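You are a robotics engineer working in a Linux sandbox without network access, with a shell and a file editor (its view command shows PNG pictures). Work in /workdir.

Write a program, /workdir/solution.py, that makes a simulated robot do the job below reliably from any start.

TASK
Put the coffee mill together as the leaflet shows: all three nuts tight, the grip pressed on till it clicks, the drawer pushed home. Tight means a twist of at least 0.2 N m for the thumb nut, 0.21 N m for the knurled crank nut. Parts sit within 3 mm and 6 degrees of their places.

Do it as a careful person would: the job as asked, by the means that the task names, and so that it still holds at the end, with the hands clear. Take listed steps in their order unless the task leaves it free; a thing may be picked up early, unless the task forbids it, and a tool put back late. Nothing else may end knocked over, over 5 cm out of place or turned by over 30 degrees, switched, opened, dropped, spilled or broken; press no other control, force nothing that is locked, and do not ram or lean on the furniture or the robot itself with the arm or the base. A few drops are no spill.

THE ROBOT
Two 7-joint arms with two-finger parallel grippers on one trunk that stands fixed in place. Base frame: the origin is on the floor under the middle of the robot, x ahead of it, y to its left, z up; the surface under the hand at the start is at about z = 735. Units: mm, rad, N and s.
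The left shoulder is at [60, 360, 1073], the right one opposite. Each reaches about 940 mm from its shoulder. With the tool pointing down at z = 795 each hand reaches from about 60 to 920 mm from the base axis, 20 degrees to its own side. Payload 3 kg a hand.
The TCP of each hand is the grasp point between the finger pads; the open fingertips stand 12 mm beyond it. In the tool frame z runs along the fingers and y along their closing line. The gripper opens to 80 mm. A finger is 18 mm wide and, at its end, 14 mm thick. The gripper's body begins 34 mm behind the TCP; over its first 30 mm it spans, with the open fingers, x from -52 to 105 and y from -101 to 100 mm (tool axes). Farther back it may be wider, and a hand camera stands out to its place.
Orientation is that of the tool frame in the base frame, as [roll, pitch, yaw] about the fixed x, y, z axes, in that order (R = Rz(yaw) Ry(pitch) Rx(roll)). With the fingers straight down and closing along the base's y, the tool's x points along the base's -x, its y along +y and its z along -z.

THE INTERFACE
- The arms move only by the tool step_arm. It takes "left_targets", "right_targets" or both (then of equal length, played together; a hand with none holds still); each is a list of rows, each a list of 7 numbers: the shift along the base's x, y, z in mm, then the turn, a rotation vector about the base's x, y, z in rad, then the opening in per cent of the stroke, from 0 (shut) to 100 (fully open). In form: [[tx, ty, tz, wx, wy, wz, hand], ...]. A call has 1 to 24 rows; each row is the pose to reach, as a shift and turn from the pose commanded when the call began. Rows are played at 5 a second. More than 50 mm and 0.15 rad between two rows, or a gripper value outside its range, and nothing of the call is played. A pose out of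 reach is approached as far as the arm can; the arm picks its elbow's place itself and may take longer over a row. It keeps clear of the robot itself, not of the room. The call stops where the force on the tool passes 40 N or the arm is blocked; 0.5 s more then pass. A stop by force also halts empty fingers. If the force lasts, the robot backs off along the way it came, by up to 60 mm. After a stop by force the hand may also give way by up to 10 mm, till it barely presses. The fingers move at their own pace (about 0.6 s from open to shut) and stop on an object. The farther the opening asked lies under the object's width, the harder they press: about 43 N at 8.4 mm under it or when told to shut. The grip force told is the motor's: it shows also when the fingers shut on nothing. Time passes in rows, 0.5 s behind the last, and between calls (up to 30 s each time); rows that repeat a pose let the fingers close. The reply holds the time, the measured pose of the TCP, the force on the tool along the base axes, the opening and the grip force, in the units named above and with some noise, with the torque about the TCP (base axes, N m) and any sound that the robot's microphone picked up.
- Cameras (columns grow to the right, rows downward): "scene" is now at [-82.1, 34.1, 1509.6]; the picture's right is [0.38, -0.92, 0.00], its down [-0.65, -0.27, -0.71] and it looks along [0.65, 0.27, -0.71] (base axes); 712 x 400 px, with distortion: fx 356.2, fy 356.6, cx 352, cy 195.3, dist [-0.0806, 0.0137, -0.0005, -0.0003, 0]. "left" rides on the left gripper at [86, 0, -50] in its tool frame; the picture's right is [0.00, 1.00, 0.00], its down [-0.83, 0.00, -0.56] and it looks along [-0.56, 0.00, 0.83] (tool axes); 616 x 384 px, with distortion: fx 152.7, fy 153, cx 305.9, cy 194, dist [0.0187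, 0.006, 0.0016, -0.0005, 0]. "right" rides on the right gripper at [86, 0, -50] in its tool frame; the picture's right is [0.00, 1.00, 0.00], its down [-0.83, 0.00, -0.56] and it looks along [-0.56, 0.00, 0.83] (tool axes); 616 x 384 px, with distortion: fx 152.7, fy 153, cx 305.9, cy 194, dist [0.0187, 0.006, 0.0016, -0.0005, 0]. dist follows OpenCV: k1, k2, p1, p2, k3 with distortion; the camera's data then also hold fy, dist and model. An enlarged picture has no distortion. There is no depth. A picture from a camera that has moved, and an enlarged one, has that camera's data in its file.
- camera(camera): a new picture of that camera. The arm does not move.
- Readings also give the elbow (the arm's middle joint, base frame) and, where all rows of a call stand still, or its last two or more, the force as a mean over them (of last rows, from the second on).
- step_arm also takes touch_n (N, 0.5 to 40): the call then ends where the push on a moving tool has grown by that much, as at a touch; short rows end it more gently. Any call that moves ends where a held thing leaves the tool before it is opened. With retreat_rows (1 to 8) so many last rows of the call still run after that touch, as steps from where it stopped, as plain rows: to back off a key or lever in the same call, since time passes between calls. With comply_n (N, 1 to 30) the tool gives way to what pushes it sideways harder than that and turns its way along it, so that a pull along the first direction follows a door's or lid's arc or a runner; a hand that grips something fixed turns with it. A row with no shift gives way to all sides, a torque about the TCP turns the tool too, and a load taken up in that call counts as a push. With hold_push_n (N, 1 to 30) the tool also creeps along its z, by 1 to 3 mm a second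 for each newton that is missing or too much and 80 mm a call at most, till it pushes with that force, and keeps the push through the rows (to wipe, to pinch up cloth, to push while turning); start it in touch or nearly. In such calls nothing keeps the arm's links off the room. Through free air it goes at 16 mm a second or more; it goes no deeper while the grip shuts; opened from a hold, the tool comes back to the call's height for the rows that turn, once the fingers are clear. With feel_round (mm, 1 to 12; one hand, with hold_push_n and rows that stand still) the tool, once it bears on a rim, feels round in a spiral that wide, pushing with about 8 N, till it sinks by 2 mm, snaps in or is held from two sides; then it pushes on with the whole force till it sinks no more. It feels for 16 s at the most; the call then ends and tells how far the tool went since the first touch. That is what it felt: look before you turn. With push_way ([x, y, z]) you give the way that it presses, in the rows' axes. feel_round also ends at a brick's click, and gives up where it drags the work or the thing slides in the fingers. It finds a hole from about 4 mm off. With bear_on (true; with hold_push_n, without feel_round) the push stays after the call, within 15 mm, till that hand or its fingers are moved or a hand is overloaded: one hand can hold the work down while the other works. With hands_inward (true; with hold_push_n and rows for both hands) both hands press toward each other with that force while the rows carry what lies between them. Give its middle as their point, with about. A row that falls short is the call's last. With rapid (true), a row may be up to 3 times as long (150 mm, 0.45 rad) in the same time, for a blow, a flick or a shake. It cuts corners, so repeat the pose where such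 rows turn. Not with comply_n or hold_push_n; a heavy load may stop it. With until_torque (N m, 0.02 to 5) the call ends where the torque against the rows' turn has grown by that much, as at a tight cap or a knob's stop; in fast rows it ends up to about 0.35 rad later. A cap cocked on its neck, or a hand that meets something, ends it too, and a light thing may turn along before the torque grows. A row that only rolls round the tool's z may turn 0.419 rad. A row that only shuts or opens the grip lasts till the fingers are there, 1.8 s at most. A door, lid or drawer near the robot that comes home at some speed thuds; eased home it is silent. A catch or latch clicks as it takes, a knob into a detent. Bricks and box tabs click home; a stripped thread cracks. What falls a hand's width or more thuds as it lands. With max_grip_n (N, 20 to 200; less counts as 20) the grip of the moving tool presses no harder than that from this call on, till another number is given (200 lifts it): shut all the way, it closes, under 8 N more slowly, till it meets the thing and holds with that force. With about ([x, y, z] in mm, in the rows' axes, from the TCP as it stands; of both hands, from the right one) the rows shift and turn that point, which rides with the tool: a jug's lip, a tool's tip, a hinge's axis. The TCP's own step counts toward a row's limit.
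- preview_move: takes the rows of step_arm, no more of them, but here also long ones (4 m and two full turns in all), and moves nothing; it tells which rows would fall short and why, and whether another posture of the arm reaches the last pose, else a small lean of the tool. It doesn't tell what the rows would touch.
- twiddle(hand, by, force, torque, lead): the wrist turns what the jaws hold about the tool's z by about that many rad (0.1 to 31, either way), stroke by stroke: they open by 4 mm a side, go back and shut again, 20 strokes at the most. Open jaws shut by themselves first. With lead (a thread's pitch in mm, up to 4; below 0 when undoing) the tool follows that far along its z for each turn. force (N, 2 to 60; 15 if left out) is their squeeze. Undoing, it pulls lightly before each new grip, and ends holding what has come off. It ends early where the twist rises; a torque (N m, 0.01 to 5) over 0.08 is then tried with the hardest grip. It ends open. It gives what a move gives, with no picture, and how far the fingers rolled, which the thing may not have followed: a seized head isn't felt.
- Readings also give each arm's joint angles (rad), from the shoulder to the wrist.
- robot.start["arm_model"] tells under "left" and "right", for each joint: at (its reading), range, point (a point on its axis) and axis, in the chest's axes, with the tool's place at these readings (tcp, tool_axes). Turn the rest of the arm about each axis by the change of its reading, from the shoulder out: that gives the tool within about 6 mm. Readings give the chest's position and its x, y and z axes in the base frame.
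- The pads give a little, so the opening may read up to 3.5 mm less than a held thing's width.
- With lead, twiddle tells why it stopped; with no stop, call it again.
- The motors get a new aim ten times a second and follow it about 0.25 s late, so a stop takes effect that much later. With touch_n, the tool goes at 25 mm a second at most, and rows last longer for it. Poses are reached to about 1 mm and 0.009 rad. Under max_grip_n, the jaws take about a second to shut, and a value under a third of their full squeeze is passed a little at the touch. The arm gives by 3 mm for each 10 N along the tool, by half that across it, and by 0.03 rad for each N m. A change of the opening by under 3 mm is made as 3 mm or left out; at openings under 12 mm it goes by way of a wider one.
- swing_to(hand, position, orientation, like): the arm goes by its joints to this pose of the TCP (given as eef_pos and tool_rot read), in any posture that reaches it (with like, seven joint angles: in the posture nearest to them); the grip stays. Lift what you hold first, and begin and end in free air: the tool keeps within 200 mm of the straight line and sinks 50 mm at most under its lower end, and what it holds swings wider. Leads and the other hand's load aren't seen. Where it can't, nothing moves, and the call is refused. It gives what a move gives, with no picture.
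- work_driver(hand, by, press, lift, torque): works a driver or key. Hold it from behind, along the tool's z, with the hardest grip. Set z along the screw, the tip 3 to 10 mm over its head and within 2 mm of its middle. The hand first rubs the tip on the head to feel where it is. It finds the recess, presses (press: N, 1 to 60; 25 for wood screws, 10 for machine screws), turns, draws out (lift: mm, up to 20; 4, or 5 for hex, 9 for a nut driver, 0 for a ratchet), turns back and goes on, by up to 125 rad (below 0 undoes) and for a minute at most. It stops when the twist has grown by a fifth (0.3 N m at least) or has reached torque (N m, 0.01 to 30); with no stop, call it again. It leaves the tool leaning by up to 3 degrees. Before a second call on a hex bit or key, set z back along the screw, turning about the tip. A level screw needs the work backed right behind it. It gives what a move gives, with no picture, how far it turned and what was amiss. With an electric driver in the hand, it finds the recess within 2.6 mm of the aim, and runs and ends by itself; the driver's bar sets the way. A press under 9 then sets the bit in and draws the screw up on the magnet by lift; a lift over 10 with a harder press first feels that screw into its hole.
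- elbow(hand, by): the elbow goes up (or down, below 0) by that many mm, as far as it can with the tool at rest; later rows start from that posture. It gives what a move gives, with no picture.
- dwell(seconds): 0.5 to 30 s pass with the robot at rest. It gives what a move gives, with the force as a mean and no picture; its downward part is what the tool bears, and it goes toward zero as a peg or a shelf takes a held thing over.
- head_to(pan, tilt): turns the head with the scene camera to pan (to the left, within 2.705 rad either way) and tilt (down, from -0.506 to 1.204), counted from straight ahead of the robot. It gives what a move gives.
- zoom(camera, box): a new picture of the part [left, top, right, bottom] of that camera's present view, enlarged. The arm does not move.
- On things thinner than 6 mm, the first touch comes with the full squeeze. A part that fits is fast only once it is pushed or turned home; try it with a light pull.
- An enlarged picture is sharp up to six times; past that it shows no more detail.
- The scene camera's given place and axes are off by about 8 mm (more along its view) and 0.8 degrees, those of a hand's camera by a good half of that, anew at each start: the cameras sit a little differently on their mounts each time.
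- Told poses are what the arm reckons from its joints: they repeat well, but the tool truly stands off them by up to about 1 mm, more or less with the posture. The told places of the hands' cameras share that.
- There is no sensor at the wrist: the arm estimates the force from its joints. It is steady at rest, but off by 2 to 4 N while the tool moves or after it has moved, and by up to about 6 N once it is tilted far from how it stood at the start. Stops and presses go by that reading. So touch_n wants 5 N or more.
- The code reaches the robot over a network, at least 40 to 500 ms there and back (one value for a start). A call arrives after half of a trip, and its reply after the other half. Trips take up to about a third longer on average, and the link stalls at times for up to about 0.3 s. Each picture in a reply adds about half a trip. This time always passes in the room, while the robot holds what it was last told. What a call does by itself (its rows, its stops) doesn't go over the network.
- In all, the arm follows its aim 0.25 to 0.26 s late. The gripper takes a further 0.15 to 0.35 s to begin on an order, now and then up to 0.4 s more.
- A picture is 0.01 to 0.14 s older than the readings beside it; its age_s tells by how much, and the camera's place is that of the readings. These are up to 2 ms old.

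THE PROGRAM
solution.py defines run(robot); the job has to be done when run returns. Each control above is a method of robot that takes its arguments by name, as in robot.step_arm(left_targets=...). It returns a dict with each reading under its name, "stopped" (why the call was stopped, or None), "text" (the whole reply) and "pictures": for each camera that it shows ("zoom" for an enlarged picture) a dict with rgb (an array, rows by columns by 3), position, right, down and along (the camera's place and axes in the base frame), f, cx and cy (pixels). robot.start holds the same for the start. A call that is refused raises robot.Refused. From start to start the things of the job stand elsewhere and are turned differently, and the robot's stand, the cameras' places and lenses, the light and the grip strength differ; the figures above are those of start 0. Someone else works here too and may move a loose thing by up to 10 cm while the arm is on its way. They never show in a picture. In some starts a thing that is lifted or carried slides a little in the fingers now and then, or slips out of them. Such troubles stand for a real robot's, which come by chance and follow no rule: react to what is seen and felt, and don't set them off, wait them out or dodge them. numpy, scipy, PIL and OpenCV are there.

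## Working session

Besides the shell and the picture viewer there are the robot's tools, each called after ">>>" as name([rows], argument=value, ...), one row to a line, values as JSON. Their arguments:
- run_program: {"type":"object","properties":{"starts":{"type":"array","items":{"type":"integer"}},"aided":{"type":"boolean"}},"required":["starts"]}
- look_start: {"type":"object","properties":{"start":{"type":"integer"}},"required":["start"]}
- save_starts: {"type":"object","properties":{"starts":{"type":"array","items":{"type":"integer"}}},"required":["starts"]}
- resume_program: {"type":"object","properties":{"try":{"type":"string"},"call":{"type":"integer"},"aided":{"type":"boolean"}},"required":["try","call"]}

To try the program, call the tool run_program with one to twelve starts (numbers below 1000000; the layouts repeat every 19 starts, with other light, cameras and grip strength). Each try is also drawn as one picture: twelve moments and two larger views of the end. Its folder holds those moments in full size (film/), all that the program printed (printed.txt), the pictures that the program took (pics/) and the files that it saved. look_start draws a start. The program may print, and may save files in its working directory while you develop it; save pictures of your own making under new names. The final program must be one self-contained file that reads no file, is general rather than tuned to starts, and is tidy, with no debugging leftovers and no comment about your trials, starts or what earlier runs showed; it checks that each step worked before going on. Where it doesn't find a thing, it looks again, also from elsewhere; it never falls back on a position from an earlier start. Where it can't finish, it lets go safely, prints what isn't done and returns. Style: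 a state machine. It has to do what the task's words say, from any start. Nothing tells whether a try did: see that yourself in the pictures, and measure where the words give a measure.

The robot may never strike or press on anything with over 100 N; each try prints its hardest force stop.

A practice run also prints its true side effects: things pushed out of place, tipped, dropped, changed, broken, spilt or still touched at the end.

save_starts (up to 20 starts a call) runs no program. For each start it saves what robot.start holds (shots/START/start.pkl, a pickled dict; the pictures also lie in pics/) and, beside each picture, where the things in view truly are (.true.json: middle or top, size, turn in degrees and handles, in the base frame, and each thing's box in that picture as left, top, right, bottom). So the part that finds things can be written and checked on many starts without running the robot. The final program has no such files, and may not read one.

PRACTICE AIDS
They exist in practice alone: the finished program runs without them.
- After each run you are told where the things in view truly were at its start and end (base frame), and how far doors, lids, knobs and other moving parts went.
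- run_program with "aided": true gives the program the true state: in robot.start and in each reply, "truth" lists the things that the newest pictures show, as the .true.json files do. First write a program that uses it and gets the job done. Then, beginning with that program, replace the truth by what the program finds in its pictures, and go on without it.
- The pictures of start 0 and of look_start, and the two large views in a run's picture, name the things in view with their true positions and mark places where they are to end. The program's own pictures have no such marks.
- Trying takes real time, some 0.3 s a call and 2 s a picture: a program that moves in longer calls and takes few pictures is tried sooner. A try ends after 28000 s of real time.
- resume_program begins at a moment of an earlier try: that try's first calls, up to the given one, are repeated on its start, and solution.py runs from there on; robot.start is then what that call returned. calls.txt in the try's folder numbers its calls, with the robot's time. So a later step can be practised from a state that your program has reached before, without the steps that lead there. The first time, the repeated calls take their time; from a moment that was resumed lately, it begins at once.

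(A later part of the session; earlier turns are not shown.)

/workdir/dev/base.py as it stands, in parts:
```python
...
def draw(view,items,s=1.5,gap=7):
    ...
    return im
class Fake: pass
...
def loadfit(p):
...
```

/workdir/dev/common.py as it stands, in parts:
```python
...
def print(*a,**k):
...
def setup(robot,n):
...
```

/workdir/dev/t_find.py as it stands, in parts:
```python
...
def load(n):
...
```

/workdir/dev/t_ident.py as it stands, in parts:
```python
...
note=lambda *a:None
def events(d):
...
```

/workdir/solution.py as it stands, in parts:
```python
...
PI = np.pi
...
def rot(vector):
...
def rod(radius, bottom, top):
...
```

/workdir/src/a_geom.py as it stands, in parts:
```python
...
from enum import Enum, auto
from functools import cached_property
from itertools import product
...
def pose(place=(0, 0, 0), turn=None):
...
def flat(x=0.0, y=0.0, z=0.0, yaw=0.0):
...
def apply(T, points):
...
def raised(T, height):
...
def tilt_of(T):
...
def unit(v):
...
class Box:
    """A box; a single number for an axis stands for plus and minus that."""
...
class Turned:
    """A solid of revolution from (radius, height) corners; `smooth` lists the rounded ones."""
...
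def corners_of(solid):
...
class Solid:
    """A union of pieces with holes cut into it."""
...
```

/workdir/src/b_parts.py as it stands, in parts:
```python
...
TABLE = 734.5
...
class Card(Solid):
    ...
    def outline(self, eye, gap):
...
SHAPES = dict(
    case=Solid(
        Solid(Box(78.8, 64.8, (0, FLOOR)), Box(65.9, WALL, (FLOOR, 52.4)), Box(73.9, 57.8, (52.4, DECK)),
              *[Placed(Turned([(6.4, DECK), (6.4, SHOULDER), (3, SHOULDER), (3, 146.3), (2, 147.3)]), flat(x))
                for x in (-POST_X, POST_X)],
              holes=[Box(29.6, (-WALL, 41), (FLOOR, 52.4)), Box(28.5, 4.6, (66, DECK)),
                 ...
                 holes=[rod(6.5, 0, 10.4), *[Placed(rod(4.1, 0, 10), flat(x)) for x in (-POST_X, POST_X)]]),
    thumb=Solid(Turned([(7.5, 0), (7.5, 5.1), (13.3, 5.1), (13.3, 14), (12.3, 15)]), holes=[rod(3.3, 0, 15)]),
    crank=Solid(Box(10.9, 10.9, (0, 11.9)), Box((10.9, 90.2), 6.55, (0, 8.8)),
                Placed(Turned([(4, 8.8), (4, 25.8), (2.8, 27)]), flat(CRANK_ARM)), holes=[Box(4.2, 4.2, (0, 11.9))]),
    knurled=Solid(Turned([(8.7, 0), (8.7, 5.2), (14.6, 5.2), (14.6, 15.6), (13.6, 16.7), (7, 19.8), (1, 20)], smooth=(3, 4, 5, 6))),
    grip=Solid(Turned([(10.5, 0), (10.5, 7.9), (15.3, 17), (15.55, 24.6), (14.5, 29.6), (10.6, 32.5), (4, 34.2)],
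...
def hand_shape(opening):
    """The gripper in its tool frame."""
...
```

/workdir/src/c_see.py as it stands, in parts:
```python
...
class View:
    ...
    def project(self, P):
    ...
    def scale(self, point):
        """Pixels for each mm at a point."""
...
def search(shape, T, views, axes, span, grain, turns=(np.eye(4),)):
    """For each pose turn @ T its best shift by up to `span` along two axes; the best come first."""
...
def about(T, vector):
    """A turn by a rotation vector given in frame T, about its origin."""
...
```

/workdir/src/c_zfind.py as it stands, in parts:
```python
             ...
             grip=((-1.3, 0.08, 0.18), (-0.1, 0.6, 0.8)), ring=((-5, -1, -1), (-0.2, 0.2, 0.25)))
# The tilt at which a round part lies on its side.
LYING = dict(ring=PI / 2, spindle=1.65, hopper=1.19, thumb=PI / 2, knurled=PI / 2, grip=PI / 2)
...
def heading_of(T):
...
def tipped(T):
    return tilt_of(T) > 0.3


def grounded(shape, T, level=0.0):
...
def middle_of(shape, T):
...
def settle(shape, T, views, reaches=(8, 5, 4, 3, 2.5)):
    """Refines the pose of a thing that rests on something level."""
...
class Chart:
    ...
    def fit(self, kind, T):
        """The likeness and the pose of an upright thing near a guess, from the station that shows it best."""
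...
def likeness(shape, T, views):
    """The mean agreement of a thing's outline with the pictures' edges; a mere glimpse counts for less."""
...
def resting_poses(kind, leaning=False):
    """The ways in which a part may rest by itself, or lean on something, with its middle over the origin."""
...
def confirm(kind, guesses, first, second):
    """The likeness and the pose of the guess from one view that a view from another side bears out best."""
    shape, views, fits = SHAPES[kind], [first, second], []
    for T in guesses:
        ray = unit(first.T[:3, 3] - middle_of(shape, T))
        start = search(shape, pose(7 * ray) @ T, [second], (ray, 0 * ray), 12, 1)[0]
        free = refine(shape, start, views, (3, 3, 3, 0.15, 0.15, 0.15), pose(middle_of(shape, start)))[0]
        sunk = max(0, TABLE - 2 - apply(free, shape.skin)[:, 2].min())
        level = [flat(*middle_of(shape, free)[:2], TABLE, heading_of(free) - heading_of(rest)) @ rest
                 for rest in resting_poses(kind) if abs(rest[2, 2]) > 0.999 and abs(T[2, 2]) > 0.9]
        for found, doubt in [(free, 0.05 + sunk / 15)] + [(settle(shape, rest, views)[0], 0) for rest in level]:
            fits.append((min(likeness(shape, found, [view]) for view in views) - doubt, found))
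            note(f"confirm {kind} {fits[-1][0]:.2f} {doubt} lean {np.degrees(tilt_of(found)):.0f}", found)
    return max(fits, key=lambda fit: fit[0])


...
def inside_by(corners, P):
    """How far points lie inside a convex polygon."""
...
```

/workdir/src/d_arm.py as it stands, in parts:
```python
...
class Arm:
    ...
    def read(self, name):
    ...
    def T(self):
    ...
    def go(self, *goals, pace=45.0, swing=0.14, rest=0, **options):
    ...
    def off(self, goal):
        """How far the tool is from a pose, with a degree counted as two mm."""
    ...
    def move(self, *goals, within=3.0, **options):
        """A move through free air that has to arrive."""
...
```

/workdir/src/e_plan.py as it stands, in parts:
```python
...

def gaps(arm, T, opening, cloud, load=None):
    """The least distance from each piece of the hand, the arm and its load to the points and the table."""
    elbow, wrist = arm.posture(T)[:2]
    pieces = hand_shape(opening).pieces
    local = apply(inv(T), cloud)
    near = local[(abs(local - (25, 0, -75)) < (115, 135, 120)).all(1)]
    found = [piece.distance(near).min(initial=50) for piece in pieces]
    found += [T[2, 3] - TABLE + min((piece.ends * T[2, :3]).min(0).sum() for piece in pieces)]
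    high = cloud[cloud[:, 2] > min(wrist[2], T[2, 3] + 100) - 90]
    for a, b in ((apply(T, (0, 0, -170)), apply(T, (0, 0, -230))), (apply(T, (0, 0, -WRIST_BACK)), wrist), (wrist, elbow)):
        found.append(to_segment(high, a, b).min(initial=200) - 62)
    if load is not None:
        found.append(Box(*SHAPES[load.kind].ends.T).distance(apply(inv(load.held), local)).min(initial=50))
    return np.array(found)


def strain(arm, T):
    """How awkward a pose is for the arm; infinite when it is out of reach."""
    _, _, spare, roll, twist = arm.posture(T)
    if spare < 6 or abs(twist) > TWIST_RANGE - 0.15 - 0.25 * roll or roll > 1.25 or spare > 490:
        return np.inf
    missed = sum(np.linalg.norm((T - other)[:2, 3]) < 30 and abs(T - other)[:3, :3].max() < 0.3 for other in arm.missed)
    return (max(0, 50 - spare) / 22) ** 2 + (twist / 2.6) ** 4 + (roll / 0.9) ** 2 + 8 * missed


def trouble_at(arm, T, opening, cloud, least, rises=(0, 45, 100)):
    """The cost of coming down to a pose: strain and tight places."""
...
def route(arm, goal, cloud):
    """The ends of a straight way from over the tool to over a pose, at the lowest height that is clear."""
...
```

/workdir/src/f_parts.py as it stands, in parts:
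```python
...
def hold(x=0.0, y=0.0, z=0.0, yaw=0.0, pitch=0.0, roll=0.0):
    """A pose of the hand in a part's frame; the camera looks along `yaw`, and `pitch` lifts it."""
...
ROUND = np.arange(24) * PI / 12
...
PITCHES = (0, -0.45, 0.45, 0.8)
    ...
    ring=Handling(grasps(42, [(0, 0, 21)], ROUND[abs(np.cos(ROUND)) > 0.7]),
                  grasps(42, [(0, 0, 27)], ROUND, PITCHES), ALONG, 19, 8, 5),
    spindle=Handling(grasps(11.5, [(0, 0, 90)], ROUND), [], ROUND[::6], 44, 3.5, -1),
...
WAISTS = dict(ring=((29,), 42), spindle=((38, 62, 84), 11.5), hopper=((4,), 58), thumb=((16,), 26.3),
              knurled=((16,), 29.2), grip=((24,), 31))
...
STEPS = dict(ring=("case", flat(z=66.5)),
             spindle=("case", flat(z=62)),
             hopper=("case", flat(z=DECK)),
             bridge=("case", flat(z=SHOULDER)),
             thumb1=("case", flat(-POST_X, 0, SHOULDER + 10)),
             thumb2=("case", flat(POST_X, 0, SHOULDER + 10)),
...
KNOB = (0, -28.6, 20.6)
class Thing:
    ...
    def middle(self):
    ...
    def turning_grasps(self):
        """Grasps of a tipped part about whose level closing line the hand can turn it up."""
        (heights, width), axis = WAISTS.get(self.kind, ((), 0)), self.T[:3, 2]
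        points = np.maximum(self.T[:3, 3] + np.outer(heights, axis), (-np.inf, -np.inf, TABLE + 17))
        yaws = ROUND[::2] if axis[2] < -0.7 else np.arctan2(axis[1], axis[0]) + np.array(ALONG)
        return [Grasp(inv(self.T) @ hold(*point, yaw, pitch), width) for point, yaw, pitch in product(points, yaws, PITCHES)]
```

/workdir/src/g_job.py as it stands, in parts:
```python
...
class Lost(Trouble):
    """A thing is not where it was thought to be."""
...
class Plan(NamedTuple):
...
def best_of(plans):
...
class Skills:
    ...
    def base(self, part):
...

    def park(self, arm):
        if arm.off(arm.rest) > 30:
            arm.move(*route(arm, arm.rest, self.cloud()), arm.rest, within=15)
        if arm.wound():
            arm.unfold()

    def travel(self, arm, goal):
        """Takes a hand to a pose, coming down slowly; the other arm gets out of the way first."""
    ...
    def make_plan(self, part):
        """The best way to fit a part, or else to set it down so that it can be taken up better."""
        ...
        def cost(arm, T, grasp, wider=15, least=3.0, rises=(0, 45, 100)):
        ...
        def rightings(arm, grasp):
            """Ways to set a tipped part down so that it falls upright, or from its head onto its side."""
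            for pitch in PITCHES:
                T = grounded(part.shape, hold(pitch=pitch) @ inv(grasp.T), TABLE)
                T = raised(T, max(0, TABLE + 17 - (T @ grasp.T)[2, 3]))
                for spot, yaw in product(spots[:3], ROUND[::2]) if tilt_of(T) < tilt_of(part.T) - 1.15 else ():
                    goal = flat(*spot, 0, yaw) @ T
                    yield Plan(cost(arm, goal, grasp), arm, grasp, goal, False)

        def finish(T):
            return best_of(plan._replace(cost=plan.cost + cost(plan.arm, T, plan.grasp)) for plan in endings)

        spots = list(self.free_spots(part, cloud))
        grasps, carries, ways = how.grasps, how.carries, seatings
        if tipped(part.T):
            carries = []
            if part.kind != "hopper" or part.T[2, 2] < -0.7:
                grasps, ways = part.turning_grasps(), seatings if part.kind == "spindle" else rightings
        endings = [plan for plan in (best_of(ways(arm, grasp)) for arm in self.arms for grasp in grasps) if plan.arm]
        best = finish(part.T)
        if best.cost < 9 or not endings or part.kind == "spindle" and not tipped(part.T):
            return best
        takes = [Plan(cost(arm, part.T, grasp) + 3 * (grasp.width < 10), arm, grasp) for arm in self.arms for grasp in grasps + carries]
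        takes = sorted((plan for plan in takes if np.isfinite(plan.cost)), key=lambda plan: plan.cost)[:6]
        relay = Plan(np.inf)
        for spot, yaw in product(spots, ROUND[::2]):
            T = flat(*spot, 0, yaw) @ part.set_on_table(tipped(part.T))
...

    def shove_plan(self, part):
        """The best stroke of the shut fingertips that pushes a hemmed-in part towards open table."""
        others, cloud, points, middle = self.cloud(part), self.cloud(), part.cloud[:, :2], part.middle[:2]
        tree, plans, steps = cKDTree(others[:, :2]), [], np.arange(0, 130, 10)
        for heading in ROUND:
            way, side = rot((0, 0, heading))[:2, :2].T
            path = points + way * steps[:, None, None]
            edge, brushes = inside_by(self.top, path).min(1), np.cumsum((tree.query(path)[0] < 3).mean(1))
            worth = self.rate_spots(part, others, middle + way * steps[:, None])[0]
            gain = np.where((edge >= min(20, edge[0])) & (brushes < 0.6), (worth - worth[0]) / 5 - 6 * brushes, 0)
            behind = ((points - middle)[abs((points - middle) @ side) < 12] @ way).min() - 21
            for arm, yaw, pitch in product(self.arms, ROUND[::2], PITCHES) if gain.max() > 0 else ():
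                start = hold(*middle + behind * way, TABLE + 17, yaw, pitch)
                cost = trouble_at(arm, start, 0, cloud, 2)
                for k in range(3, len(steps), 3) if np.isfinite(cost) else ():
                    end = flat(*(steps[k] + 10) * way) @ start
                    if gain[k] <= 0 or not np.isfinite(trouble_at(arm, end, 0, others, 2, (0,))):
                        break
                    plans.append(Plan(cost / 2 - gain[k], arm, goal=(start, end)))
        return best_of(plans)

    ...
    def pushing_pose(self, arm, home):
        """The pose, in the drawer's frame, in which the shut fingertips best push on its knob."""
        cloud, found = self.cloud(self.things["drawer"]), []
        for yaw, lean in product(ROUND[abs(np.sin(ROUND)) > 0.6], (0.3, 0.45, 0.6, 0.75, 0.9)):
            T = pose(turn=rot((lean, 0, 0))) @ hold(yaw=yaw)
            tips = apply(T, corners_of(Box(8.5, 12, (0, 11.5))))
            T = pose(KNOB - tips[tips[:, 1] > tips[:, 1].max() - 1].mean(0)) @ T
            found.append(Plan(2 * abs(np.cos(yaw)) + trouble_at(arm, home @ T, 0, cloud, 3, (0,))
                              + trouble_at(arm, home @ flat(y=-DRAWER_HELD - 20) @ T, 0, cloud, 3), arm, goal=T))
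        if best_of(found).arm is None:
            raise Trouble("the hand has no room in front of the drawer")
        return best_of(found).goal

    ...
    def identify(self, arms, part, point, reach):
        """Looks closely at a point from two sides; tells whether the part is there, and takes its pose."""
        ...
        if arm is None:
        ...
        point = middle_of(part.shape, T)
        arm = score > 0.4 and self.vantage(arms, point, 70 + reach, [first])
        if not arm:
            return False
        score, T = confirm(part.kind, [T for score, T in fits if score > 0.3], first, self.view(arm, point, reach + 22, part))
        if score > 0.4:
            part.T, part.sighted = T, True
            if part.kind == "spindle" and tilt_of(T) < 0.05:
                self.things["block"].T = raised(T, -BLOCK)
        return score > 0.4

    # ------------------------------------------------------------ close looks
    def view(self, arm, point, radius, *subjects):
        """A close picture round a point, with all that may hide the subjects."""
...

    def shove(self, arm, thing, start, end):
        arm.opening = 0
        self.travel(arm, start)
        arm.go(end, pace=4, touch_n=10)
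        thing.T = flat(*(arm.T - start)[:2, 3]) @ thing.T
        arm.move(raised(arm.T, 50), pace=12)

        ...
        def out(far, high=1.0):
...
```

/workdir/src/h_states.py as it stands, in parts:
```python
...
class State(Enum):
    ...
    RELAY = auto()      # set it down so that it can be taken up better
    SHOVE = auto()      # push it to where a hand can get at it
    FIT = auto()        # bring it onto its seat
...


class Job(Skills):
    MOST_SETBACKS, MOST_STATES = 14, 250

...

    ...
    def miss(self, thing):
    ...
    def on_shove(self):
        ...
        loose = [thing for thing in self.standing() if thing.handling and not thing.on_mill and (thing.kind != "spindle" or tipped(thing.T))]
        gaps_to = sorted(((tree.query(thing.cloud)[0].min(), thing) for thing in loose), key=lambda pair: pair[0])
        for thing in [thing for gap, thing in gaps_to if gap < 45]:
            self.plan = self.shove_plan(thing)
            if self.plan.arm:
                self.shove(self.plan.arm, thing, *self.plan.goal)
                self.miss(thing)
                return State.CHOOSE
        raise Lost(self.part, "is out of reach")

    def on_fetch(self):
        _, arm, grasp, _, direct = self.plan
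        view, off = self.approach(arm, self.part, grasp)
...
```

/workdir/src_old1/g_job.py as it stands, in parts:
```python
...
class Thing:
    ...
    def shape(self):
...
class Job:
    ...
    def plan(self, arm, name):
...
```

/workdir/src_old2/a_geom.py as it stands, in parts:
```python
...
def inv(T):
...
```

```bash
cd /workdir && cat > /tmp/v.py <<'E'
import sys; sys.argv=['x']
__name__='m'
exec(open('/workdir/dev/t_ident.py').read())
ims=[]
for d,ns in (('040_start9',(414,703)),('041_start33',(233,)),('040_start15',(998,1053)),('040_start12',(396,556)),('040_start10',(619,))):
    for a,b,kind,s0,l0,p,truth in events('runs/'+d):
        if int(re.search(r'/f(\d+)_',b)[1]) in ns:
            A,B=loadfit(a)[1],loadfit(b)[1]; t=min(truth,key=lambda t:np.linalg.norm(p-t[0])); up=d=='040_start12'
            sh=SHAPES[kind]; T=settle(sh,flat(*p[:2],TABLE)@resting_poses(kind)[1 if up else 2],[A,B])[0]
            u=B.project(middle_of(sh,T)); h=int(24*B.scale(T[:3,3]))
            cr=lambda im:cv2.resize(cv2.getRectSubPix(im,(2*h,2*h),(float(u[0]),float(u[1]))),(220,220),interpolation=cv2.INTER_CUBIC)
            ims.append(np.vstack([cr(B.rgb[...,::-1].copy()),cr(draw(B,[(sh,T)],1.0))]))
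cv2.imwrite('/tmp/m.png',np.hstack(ims))
E
python3 /tmp/v.py
```

```text
(no output)
```

View /tmp/m.png

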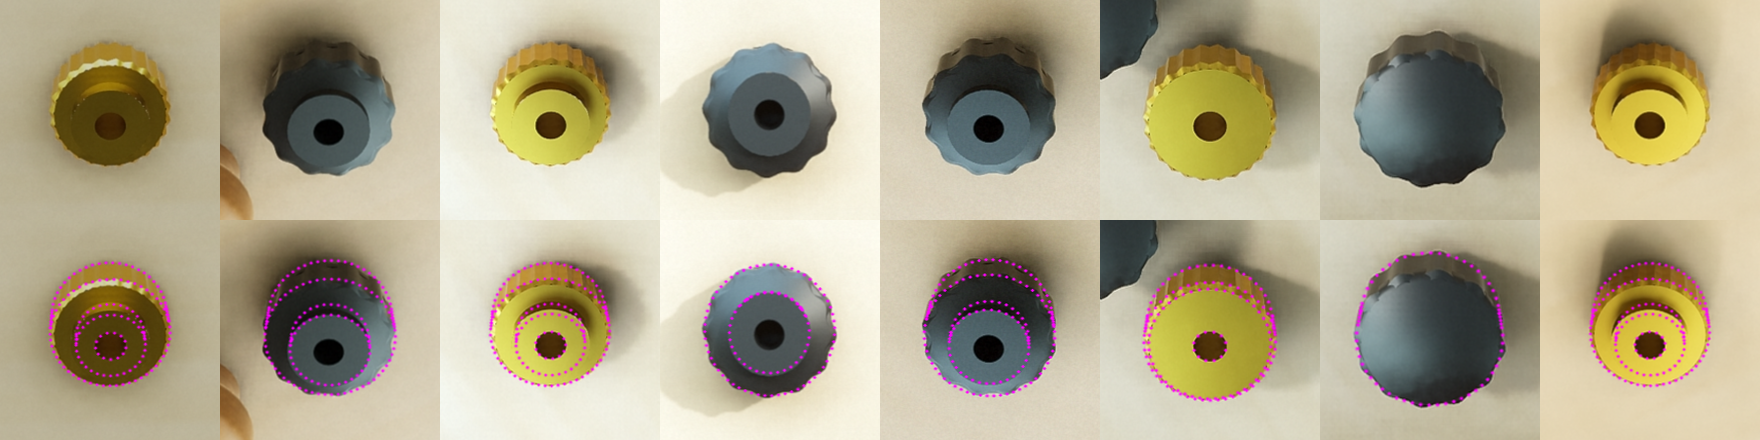

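```bash
cd /workdir && cat > /tmp/v.py <<'E'
import sys; sys.argv=['x']
__name__='m'
exec(open('/workdir/dev/t_ident.py').read())
ev=dict(thumb=[],knurled=[])
for d,ns in (('040_start9',(414,523,703)),('041_start33',(233,248)),('040_start15',(998,1025,1053)),('040_start10',(602,619))):
    for a,b,kind,s0,l0,p,truth in events('runs/'+d):
        if int(re.search(r'/f(\d+)_',b)[1]) in ns: ev[kind].append((p,[loadfit(a)[1],loadfit(b)[1]]))
mk=dict(thumb=lambda p:Solid(Turned([(p[0],0),(p[0],p[1]),(p[2],p[1]),(13.3,p[3]),(13.3,14),(12.3,15)]),holes=[rod(3.3,0,15)]),
        knurled=lambda p:Solid(Turned([(p[0],0),(p[0],p[1]),(p[2],p[3]),(14.6,p[3]+1),(14.6,15.6),(13.6,16.7),(7,19.8),(1,20)],smooth=(2,4,5,6,7)),holes=[rod(3.2,0,12)]))
for kind,p in (('thumb',[8.8,5.1,12.5,6.1]),('knurled',[8.7,4.5,13.6,6.])):
    def sc(p):
        sh=mk[kind](p); out=[]
        for q,vs in ev[kind]:
            T=settle(sh,flat(*q[:2],TABLE)@grounded(sh,pose(turn=rot((PI,0,0)))),vs)[0]; out.append(min(likeness(sh,T,[v]) for v in vs))
        return np.array(out)
    best=sc(p); print(kind,p,best)
    for step in (0.8,0.8,0.3):
        for i in range(4):
            for d in (-step,step):
                q=list(p); q[i]=round(q[i]+d,2); s=sc(q)
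                if s.mean()>best.mean(): p,best=q,s
    print(kind,p,best)
E
python3 /tmp/v.py
```

```text
thumb [8.8, 5.1, 12.5, 6.1] [0.48 0.5  0.46 0.49 0.55 0.49]
thumb [8.5, 3.8, 12.5, 5.0] [0.58 0.55 0.54 0.57 0.59 0.57]
knurled [8.7, 4.5, 13.6, 6.0] [0.43 0.63 0.44 0.43]
knurled [9.0, 3.7, 14.1, 4.9] [0.52 0.73 0.46 0.5 ]
```

```bash
cd /workdir && python3 - <<'E'
s=open('src/b_parts.py').read()
s=s.replace("Turned([(7.5, 0), (7.5, 5.1), (13.3, 5.1), (13.3, 14), (12.3, 15)])","Turned([(8.5, 0), (8.5, 3.9), (12.5, 3.9), (13.3, 5), (13.3, 14), (12.3, 15)])")
s=s.replace("""Turned([(8.7, 0), (8.7, 5.2), (14.6, 5.2), (14.6, 15.6), (13.6, 16.7), (7, 19.8), (1, 20)], smooth=(3, 4, 5, 6))),""",
"""Turned([(9, 0), (9, 3.7), (14.6, 5.4), (14.6, 15.6), (13.6, 16.7), (7, 19.8), (1, 20)], smooth=(3, 4, 5, 6)),
                  holes=[rod(3.2, 0, 12)]),""")
open('src/b_parts.py','w').write(s)
s=open('src/c_zfind.py').read()
s=s.replace("""            note(f"confirm {kind} {fits[-1][0]:.2f} {doubt} lean {np.degrees(tilt_of(found)):.0f}", found)
    return max(fits, key=lambda fit: fit[0])""","""            note(f"confirm {kind} {fits[-1][0]:.2f} {doubt} lean {np.degrees(tilt_of(found)):.0f}", found)
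    return max(fits, key=lambda fit: (fit[0] - 0.25) * sum(len(view.outline(shape, fit[1], 1.0)) for view in views))""")
open('src/c_zfind.py','w').write(s)
E
(OMP_NUM_THREADS=1 python3 dev/t_ident.py thumb,knurled runs/040_start{9,12,14} runs/041_start33 > /tmp/a.txt &  OMP_NUM_THREADS=1 python3 dev/t_ident.py thumb,knurled runs/040_start{8,10,15} > /tmp/b.txt; wait); cat /tmp/a.txt /tmp/b.txt | cut -c5- | sed 's/start//;s/.pkl//'
```

```text
9/f399_thumb old 0.51/0 new 0.57/179 z742 true 0 z899 off 146 2s
9/f414_thumb old 0.48/0 new 0.58/179 z742 true 0 z899 off 151 2s
9/f523_thumb old 0.50/0 new 0.55/179 z742 true 180 z742 off 0 2s
9/f540_thumb old 0.47/0 new 0.55/179 z742 true 180 z743 off 9 2s
9/f703_knurled old 0.52/0 new 0.51/179 z745 true 180 z745 off 0 2s
12/f396_thumb old 0.60/0 new 0.60/0 z742 true 0 z742 off 1 1s
12/f440_thumb old 0.65/0 new 0.65/0 z742 true 0 z742 off 1 1s
12/f463_thumb old 0.65/0 new 0.66/0 z742 true 0 z742 off 0 1s
12/f556_knurled old 0.51/0 new 0.53/0 z744 true 0 z745 off 1 2s
14/f365_thumb old 0.69/0 new 0.70/0 z742 true 0 z742 off 1 1s
14/f412_thumb old 0.66/0 new 0.66/0 z742 true 0 z742 off 0 1s
14/f536_knurled old 0.55/0 new 0.55/0 z745 true 0 z745 off 56 2s
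14/f778_thumb old 0.68/0 new 0.68/0 z743 true 0 z742 off 0 1s
33/f145_thumb old 0.59/0 new 0.59/0 z743 true 0 z742 off 1 1s
33/f233_thumb old 0.46/0 new 0.53/180 z742 true 180 z742 off 1 2s
33/f248_thumb old 0.47/1 new 0.58/180 z742 true 180 z742 off 1 2s
8/f378_thumb old 0.67/0 new 0.67/0 z742 true 0 z742 off 0 1s
8/f422_thumb old 0.60/0 new 0.61/0 z742 true 0 z742 off 0 1s
8/f646_knurled old 0.49/0 new 0.50/0 z744 true 0 z745 off 1 2s
10/f473_thumb old 0.59/0 new 0.59/0 z741 true 0 z742 off 2 2s
10/f529_thumb old 0.59/0 new 0.59/0 z742 true 0 z742 off 2 2s
10/f553_thumb old 0.70/0 new 0.63/0 z742 true 0 z742 off 2 2s
10/f579_thumb old 0.57/0 new 0.56/0 z742 true 0 z742 off 2 2s
10/f602_thumb old 0.55/1 new 0.60/179 z741 true 180 z742 off 1 2s
10/f619_thumb old 0.48/0 new 0.58/179 z743 true 180 z742 off 1 2s
10/f692_knurled old 0.62/1 new 0.61/1 z743 true 0 z745 off 1 1s
15/f656_thumb old 0.59/0 new 0.60/0 z743 true 0 z742 off 1 2s
15/f718_thumb old 0.67/0 new 0.67/0 z743 true 0 z742 off 1 1s
15/f998_knurled old 0.65/178 new 0.74/179 z745 true 180 z745 off 0 1s
15/f1025_knurled old 0.55/0 new 0.43/179 z745 true 180 z745 off 0 1s
15/f1053_knurled old 0.44/0 new 0.50/179 z745 true 180 z745 off 1 2s
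```

```bash
cd /workdir && grep -h "SPOT \|CONFIRM" runs/040_start12/log.txt | grep hopper | sed -e 's/ \+/ /g' | cut -c1-110 | head -24;  grep -h "SPOT \|CONFIRM" runs/040_start14/log.txt | grep hopper | sed -e 's/ \+/ /g' | cut -c1-110 | head -6; grep -h "SPOT \|CONFIRM" runs/040_start8/log.txt | grep hopper | sed -e 's/ \+/ /g' | cut -c1-110 | head -8; grep "FOUND case" runs/040_start{12,14,8}/log.txt; cd runs; python3 ../mont.py /tmp/m.png 4 0.6 040_start12/o{151,165,170,183}_confirm_hopper.jpg 040_start14/o{188,207}_confirm_hopper.jpg 040_start8/o{184,216}_confirm_hopper.jpg
```

```text
 SPOT 146 hopper [670.29 567.82] TRUE [([665.0, 927.0, 769.0], 121.0, 66)]
 CONFIRM [151] hopper 0.47 lean 73 [805. 407. 763.]
 SPOT 156 hopper [804.68 406.85] TRUE [([665.0, 927.0, 769.0], 121.0, 66)]
 CONFIRM [165] hopper 0.10 lean 131 [705. 141. 782.]
 CONFIRM [170] hopper 0.05 lean 66 [698. 147. 767.]
 SPOT 175 hopper [804.68 406.85] TRUE [([665.0, 927.0, 769.0], 121.0, 66)]
 CONFIRM [183] hopper 0.08 lean 132 [705. 141. 781.]
 CONFIRM [188] hopper -0.01 lean 130 [725. 144. 780.]
 SPOT 193 hopper [804.68 406.85] TRUE [([665.0, 927.0, 769.0], 121.0, 66)]
 CONFIRM [198] hopper 0.14 lean 64 [793. 390. 781.]
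 SPOT 208 hopper [641.84 372.15] TRUE [([665.0, 927.0, 769.0], 121.0, 66)]
 CONFIRM [213] hopper 0.08 lean 134 [705. 140. 781.]
 SPOT 224 hopper [641.84 372.15] TRUE [([665.0, 927.0, 769.0], 121.0, 66)]
 SPOT 239 hopper [ 624.4 -143.01] TRUE [([665.0, 927.0, 769.0], 121.0, 66)]
 CONFIRM [244] hopper -0.06 lean 91 [ 423. -163. 785.]
 CONFIRM [249] hopper 0.03 lean 70 [ 436. -192. 767.]
 SPOT 255 hopper [624.4 103.49] TRUE [([665.0, 927.0, 769.0], 121.0, 66)]
 CONFIRM [260] hopper 0.01 lean 71 [682. 143. 774.]
 SPOT 272 hopper [624.4 349.99] TRUE [([665.0, 927.0, 769.0], 121.0, 66)]
 SPOT 286 hopper [624.4 596.49] TRUE [([665.0, 927.0, 769.0], 121.0, 66)]
 SPOT 299 hopper [624.4 842.99] TRUE [([665.0, 927.0, 769.0], 121.0, 66)]
 CONFIRM [304] hopper 0.79 lean 65 [666. 927. 770.]
 SPOT 158 hopper [631.97 706.27] TRUE [([576.0, 658.0, 757.0], -126.0, 0)]
 CONFIRM [163] hopper 0.87 lean 0 [576. 658. 757.]
 SPOT 183 hopper [587.98 574.32] TRUE [([579.0, 807.0, 769.0], -154.0, 66)]
 CONFIRM [188] hopper 0.08 lean 68 [620. 540. 766.]
 CONFIRM [194] hopper 0.11 lean 67 [838. 493. 772.]
 SPOT 202 hopper [587.98 574.32] TRUE [([579.0, 807.0, 769.0], -154.0, 66)]
 SPOT 179 hopper [637.67 580.6 ] TRUE [([503.0, 1651.0, 22.0], 138.0, 0)]
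 CONFIRM [184] hopper 0.08 lean 72 [798. 521. 772.]
 SPOT 195 hopper [637.67 580.6 ] TRUE [([503.0, 1651.0, 22.0], 138.0, 0)]
 SPOT 210 hopper [637.67 580.6 ] TRUE [([503.0, 1651.0, 22.0], 138.0, 0)]
 CONFIRM [216] hopper 0.08 lean 68 [843. 488. 767.]
 SPOT 227 hopper [637.67 580.6 ] TRUE [([503.0, 1651.0, 22.0], 138.0, 0)]
 CONFIRM [234] hopper 0.01 lean 70 [507. 496. 782.]
 CONFIRM [239] hopper 0.05 lean 70 [797. 538. 768.]
runs/040_start12/log.txt:   FOUND case [642.03 370.18 734.4 ] yaw -39.65 tilt [ 0.01 -0.  ] False
runs/040_start14/log.txt:   FOUND case [614.04 409.12 734.28] yaw -2.18 tilt [0.04 0.05] False
runs/040_start8/log.txt:   FOUND case [482.55 439.34 734.21] yaw 2.26 tilt [-0.12  0.21] False
```

View /tmp/m.png

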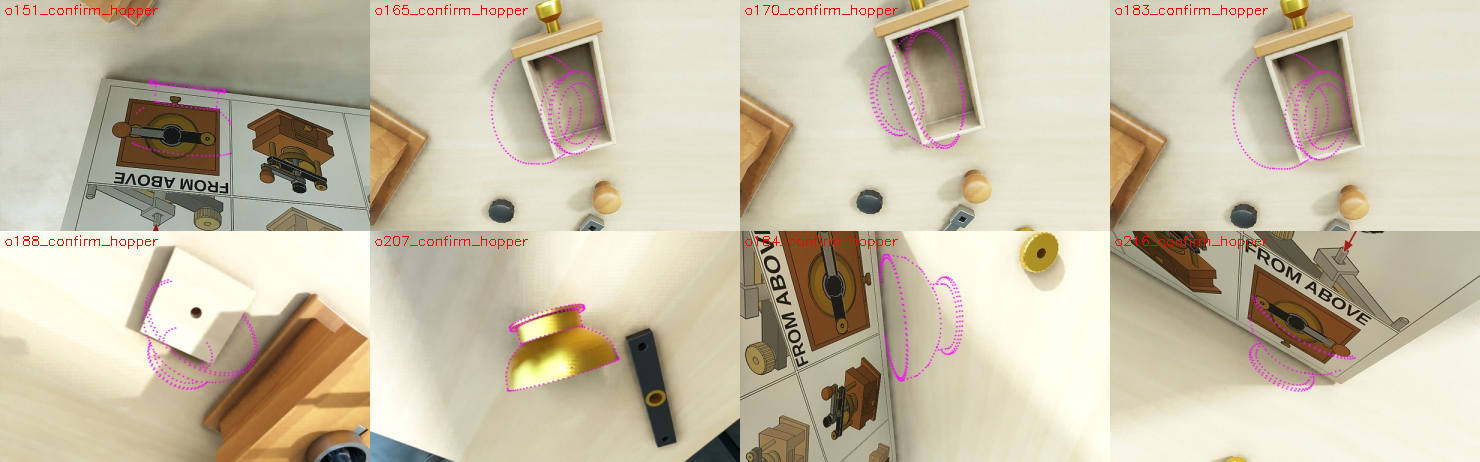

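```bash
cd /workdir && sed -n '/^def about/,$p' src/c_see.py && python3 - <<'E'
def sub(f,*pairs):
    s=open(f).read()
    for a,b in pairs:
        assert s.count(a)==1,(f,a,s.count(a)); s=s.replace(a,b)
    open(f,'w').write(s)
sub('src/c_zfind.py',
("    return tilt_of(T) > 0.3\n","    return tilt_of(T) > 0.6\n"),
("# The tilt at which a round part","# The likeness in two views from which on a part counts as recognised.\nSURE = dict(ring=0.38, spindle=0.33, hopper=0.5, bridge=0.52, thumb=0.42, crank=0.4, knurled=0.4, grip=0.42, drawer=0.45)\n# The tilt at which a round part"))
sub('src/e_plan.py',
("""    found += [T[2, 3] - TABLE + min((piece.ends * T[2, :3]).min(0).sum() for piece in pieces)]
""","""    found.append(over_table(T, opening))
"""),
("def gaps(arm","""def over_table(T, opening):
    return T[2, 3] - TABLE + min((piece.ends * T[2, :3]).min(0).sum() for piece in hand_shape(opening).pieces)


def fingertips(T, way):
    \"\"\"The point of the shut fingertips that leads when they move that way.\"\"\"
    corners = apply(T, corners_of(Box(8.5, 12, (0, 11.5))))
    return corners[corners @ way > (corners @ way).max() - 1].mean(0)


def gaps(arm"""),
("""    missed = sum(np.linalg.norm((T - other)[:2, 3]) < 30 and abs(T - other)[:3, :3].max() < 0.3 for other in arm.missed)
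    return (max(0, 50 - spare) / 22) ** 2 + (twist / 2.6) ** 4 + (roll / 0.9) ** 2 + 8 * missed
""","""    missed = sum(2 + 6 * (abs(T - other)[:3, :3].max() < 0.3) for other in arm.missed if np.linalg.norm((T - other)[:2, 3]) < 60)
    return (max(0, 50 - spare) / 22) ** 2 + (twist / 2.6) ** 4 + (roll / 0.9) ** 2 + missed
"""))
sub('src/f_parts.py',("ALONG, 19, 8, 5),","ALONG, 19, 9, 6.5),"))
sub('src/g_job.py',
("""    def park(self, arm):
        if arm.off(arm.rest) > 30:
            arm.move(*route(arm, arm.rest, self.cloud()), arm.rest, within=15)
        if arm.wound():
""","""    def park(self, arm):
        wound = arm.wound()
        if arm.off(arm.rest) > 30:
            arm.move(*route(arm, arm.rest, self.cloud()), arm.rest, within=15)
        if wound or arm.wound():
"""),
("""            for pitch in PITCHES:
                T = grounded(part.shape, hold(pitch=pitch) @ inv(grasp.T), TABLE)
                T = raised(T, max(0, TABLE + 17 - (T @ grasp.T)[2, 3]))
                for spot, yaw in product(spots[:3], ROUND[::2]) if tilt_of(T) < tilt_of(part.T) - 1.15 else ():
                    goal = flat(*spot, 0, yaw) @ T
                    yield Plan(cost(arm, goal, grasp), arm, grasp, goal, False)
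""","""            for pitch in PITCHES + (0.97,):
                T = grounded(part.shape, hold(pitch=pitch) @ inv(grasp.T), TABLE)
                T = raised(T, max(0, 3.5 - over_table(T @ grasp.T, 0)))
                short = abs(tilt_of(T) - (PI / 2 if tilt_of(part.T) > 2.2 else 0))
                for spot, yaw in product(spots[:3], ROUND[::2]) if short < 0.4 else ():
                    goal = flat(*spot, 0, yaw) @ T
                    yield Plan(cost(arm, goal, grasp) + 14 * max(0, short - 0.17), arm, grasp, goal, False)
"""),
("""            carries = []
            if part.kind != "hopper" or part.T[2, 2] < -0.7:
                grasps, ways = part.turning_grasps(), seatings if part.kind == "spindle" else rightings
""","""            grasps, carries, ways = part.turning_grasps(), [], seatings if part.kind == "spindle" else rightings
"""),
("""    def shove_plan(self, part):
        \"\"\"The best stroke of the shut fingertips that pushes a hemmed-in part towards open table.\"\"\"
""","""    def topple_plan(self, part):
        \"\"\"The best stroke of the shut fingertips that tips a part over towards its foot.\"\"\"
        others, cloud, points, plans = self.cloud(part), self.cloud(), part.cloud, []
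        across, centre = part.T[:3, np.ptp(part.shape.ends, axis=0)[:2].argmin()], points.mean(0)
        for way in unit(np.array([-part.T[:3, 2]] if tilt_of(part.T) < 2.2 else [across, -across]) * (1, 1, 0)):
            hinge, ahead = np.cross((0, 0, 1), way), (points - centre) @ way
            band = abs((points - centre) @ hinge) < 9
            top, foot = points[band, 2].max(), ahead[points[:, 2] < points[:, 2].min() + 1.5].max()
            height = top - min(12, 0.3 * (top - TABLE))
            contact = np.r_[(centre + way * ahead[band & (points[:, 2] > height)].min())[:2], height]
            pivot = flat(*(centre + way * foot)[:2], TABLE)
            swept = np.vstack([apply(about(pivot, share * min(tilt_of(part.T), PI / 2) * hinge), points) for share in (0.4, 0.7, 1)])
            if (cKDTree(others).query(swept)[0] < 2.5).mean() > 0.005 or inside_by(self.top, swept).min() < 0:
                continue
            angles = np.linspace(0, np.arctan2(foot, centre[2] - TABLE) + 0.45, 4)
            path = [contact - 12 * way] + [apply(about(pivot, angle * hinge), contact) for angle in angles]
            for arm, yaw, pitch in product(self.arms, ROUND[::6] + np.arctan2(way[1], way[0]), PITCHES):
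                hand = hold(yaw=yaw, pitch=pitch)
                stroke = [pose(point - fingertips(hand, way - (0, 0, 1))) @ hand for point in path]
                plans.append(Plan(trouble_at(arm, stroke[0], 0, cloud, 2) + trouble_at(arm, stroke[-1], 0, others, 2, (0, 45))
                                  + 2 * abs(pitch) + 2 * abs(hand[:3, 1] @ way), arm, goal=stroke))
        return best_of(plans)

    def shove_plan(self, part, slack=0):
        \"\"\"The best stroke of the shut fingertips that pushes a hemmed-in part towards open table.\"\"\"
"""),
("(worth - worth[0]) / 5 - 6 * brushes, 0)","(worth - worth[0]) / 5 - 6 * brushes + slack, 0)"),
("""            tips = apply(T, corners_of(Box(8.5, 12, (0, 11.5))))
            T = pose(KNOB - tips[tips[:, 1] > tips[:, 1].max() - 1].mean(0)) @ T
""","""            T = pose(KNOB - fingertips(T, (0, 1, 0))) @ T
"""),
("        arm = score > 0.4 and self.vantage","        arm = score > SURE[part.kind] - 0.03 and self.vantage"),
("if score > 0.3], first","if score > 0.29], first"),
("        if score > 0.4:\n            part.T, part.sighted","        if score > SURE[part.kind]:\n            part.T, part.sighted"),
("        return score > 0.4\n","        return score > SURE[part.kind]\n"),
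("""    def shove(self, arm, thing, start, end):
        arm.opening = 0
        self.travel(arm, start)
        arm.go(end, pace=4, touch_n=10)
        thing.T = flat(*(arm.T - start)[:2, 3]) @ thing.T
""","""    def shove(self, arm, thing, stroke):
        arm.opening = 0
        self.travel(arm, stroke[0])
        arm.go(*stroke[1:], pace=4, touch_n=10)
        thing.T = flat(*(arm.T - stroke[0])[:2, 3]) @ thing.T
"""))
sub('src/f_parts.py',
("""        (heights, width), axis = WAISTS.get(self.kind, ((), 0)), self.T[:3, 2]
""","""        (heights, width), axis = WAISTS.get(self.kind, ((), 0)), self.T[:3, 2]
        if self.kind == "hopper" and axis[2] > -0.7:
            return []
"""))
sub('src/h_states.py',
("    SHOVE = auto()      # push it to where a hand can get at it","    SHOVE = auto()      # tip it back onto its foot, or push it to where a hand can get at it"),
("MOST_SETBACKS, MOST_STATES = 14, 250","MOST_SETBACKS, MOST_STATES = 24, 300"),
("""        gaps_to = sorted(((tree.query(thing.cloud)[0].min(), thing) for thing in loose), key=lambda pair: pair[0])
        for thing in [thing for gap, thing in gaps_to if gap < 45]:
            self.plan = self.shove_plan(thing)
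            if self.plan.arm:
                self.shove(self.plan.arm, thing, *self.plan.goal)
                self.miss(thing)
                return State.CHOOSE
        raise Lost(self.part, "is out of reach")
""","""        gaps_to = sorted(((tree.query(thing.cloud)[0].min(), thing) for thing in loose), key=lambda pair: pair[0])
        means = [(self.part, self.topple_plan)] * bool(tipped(self.part.T) and self.part.kind != "spindle")
        means += [(thing, partial(self.shove_plan, slack=slack)) for slack in (0, 6) for gap, thing in gaps_to if gap < 45]
        for thing, planner in means:
            self.plan = planner(thing)
            if self.plan.arm:
                self.shove(self.plan.arm, thing, self.plan.goal)
                self.miss(thing)
                return State.CHOOSE
        raise Lost(self.part, "is out of reach")
"""))
sub('src/a_geom.py',("import cached_property","import cached_property, partial"))
E
cat > dev/t_tip.py <<'E'
exec(open('/workdir/dev/base.py').read())
ims=[]
def top(j,th):
    im=np.full((250,250,3),255,np.uint8); c=th.middle[:2]
    for t in j.things.values():
        for p in t.cloud:
            u=(p[:2]-c)*.6; col=(0,0,255) if t is th else (0,0,0) if p[2]>TABLE+45 else (160,160,160)
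            cv2.circle(im,(int(125-u[1]),int(125-u[0])),1,col,-1)
    return im
rng=np.random.default_rng(1)
kinds=dict(k.split(':') for k in sys.argv[1].split(','))
for n in map(int,sys.argv[2:]):
    r=Fake(); r.start=pickle.load(open(f'/workdir/shots/{n}/start.pkl','rb')); j=setup(r,n)
    for name in STEPS:
        th=j.things[name]; T0=th.T
        if name in kinds:
                rest=resting_poses(th.kind)[int(kinds[name])]
                s=f'{n:2d} {name:8s} tilt {np.degrees(tilt_of(rest)):.0f}'; t0=time.time()
                for trial in range(4):
                    cloud=j.cloud(th); keep={t:t.T for t in j.things.values()}
                    for _ in range(200):
                        u=rng.uniform(0,1); p=T0[:2,3]*u+(1-u)*j.things['case'].T[:2,3]+rng.normal(0,30,2)
                        th.T=flat(*p,TABLE,rng.uniform(0,7))@rest
                        if cKDTree(cloud[:,:2]).query(th.cloud[:,:2])[0].min()>3 and inside_by(j.top,th.cloud).min()>5: break
                    s+=' |'; j.part=th
                    for k in range(7):
                        p=j.make_plan(th)
                        if not p.arm:
                            def shove(arm,thing,stroke):
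                                global s
                                d=(stroke[-1]-stroke[0])[:2,3]
                                if len(stroke)>2:
                                    s+=f' topple{j.plan.cost:.0f}'; thing.T=flat(*thing.middle[:2]+20*unit(d),TABLE,heading_of(thing.T))@resting_poses(th.kind)[1 if th.kind in LYING or tilt_of(thing.T)>2.2 else 0]
                                else: d-=11*unit(d); s+=f' shove{"" if thing is th else thing.name}{np.linalg.norm(d):.0f}'; thing.T=flat(*d)@thing.T
                            j.shove=shove
                            try: j.on_shove(); j.missing=[]; continue
                            except Lost: s+=' STUCK'; ims.append(top(j,th)); cv2.imwrite(f'/tmp/stuck{n}.png',np.hstack(ims)); break
                        s+=f' {p.cost:.0f}'+p.arm.side[0]
                        if p.direct: break
                        s+=f'>{np.degrees(tilt_of(p.goal)):.0f}'
                        th.T=p.goal
                        if tilt_of(th.T)<0.5: th.T=grounded(th.shape,flat(*th.T[:3,3]),TABLE)
                        elif th.kind!='spindle': a=th.T[:3,2]; th.T=flat(*th.middle[:2],TABLE,np.arctan2(a[1],a[0]))@resting_poses(th.kind)[2*(th.kind=='ring')]
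                    for t,T in keep.items(): t.T=T
                print(s,f'{time.time()-t0:.0f}s',flush=True)
        th.T=j.base(th).T@STEPS[name][1]; th.on_mill=True
E
export OMP_NUM_THREADS=1; timeout 560 python3 dev/t_tip.py hopper:0,bridge:1,thumb1:2,crank:1,knurled:2,grip:0,drawer:1 3 9 > /tmp/a.txt 2>&1 & timeout 560 python3 dev/t_tip.py ring:2,spindle:0,hopper:0,crank:3,drawer:2 11 15 > /tmp/b.txt 2>&1; wait; cat /tmp/a.txt /tmp/b.txt
```

```text
def about(T, vector):
    """A turn by a rotation vector given in frame T, about its origin."""
    return T @ pose(turn=rot(vector)) @ inv(T)
 3 hopper   tilt 68 | topple1 4l | shove29 STUCK | topple1 5l | topple2 5l 42s
 3 bridge   tilt 90 | topple3 5l | topple0 4l | topple0 5l | topple2 4l 2s
 3 thumb1   tilt 180 | 7l>99 6r>9 2l | 6l>99 6r>9 2l | 6r>99 5r>9 2l | 6l>99 6r>9 2l 17s
 3 crank    tilt 90 | topple1 3l | shovedrawer119 shove29 shove29 shove29 shove29 STUCK | topple7 3l | shovedrawer119 shove29 shove29 shove29 shove29 shove29 shove29 251s
 3 knurled  tilt 180 | 5r>99 5r>9 2l | topple10 STUCK | 6r>99 5r>9 2l | 6l>99 6r>9 2l 44s
 3 grip     tilt 90 | shove119 8l>90 5r>9 0l | 6r>9 0l | 6r>9 0l | topple1 shovedrawer59 0l 57s
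 3 drawer   tilt 90 | shove29 shove29 shove29 shove29 STUCK | topple16 3l>0 2r>0 2r>0 2r>0 2r>0 2r>0 | topple1 2l>0 2r>0 2r>0 2r>0 2r>0 2r>0 | topple11 2l 120s
11 ring     tilt 90 | 4l>9 3l | 4l>9 3l | shove29 shove29 STUCK | 5l>90 3r>9 3l 72s
11 spindle  tilt 95 | 4l | shove29 STUCK | shove29 STUCK | shovehopper29 shove29 shove29 STUCK 222s
11 hopper   tilt 68 | topple2 4l | topple3 4l | topple4 4l | topple1 4l 4s
11 crank    tilt 170 | shove89 topple1 topple4 8l>0 4l | shove29 topple13 topple6 10l>0 4l | topple5 shove29 shove89 topple4 6l | shove29 STUCK 121s
11 drawer   tilt 90 | topple2 3r>0 8l | topple1 2l | topple1 2r>0 5l | topple2 4l>0 5l 15s
15 ring     tilt 90 | 5l>90 3r>9 3l | 6l>90 3l>9 3l | 4l>9 3l | topple7 8l>90 3r>9 3l 24s
```

```bash
cd /workdir && python3 -c "
import cv2,numpy as np,glob
ims=[cv2.imread(f'/tmp/stuck{n}.png') for n in (3,11)]
im=np.hstack(ims); n=im.shape[1]//250; t=[im[:,i*250:i*250+250] for i in range(n)]
for x in t: x[0]=0; x[:,0]=0
t+=[t[0]*0]*((-n)%5); cv2.imwrite('/tmp/m.png',np.vstack([np.hstack(t[i:i+5]) for i in range(0,len(t),5)]))"
```

```text
(no output)
```

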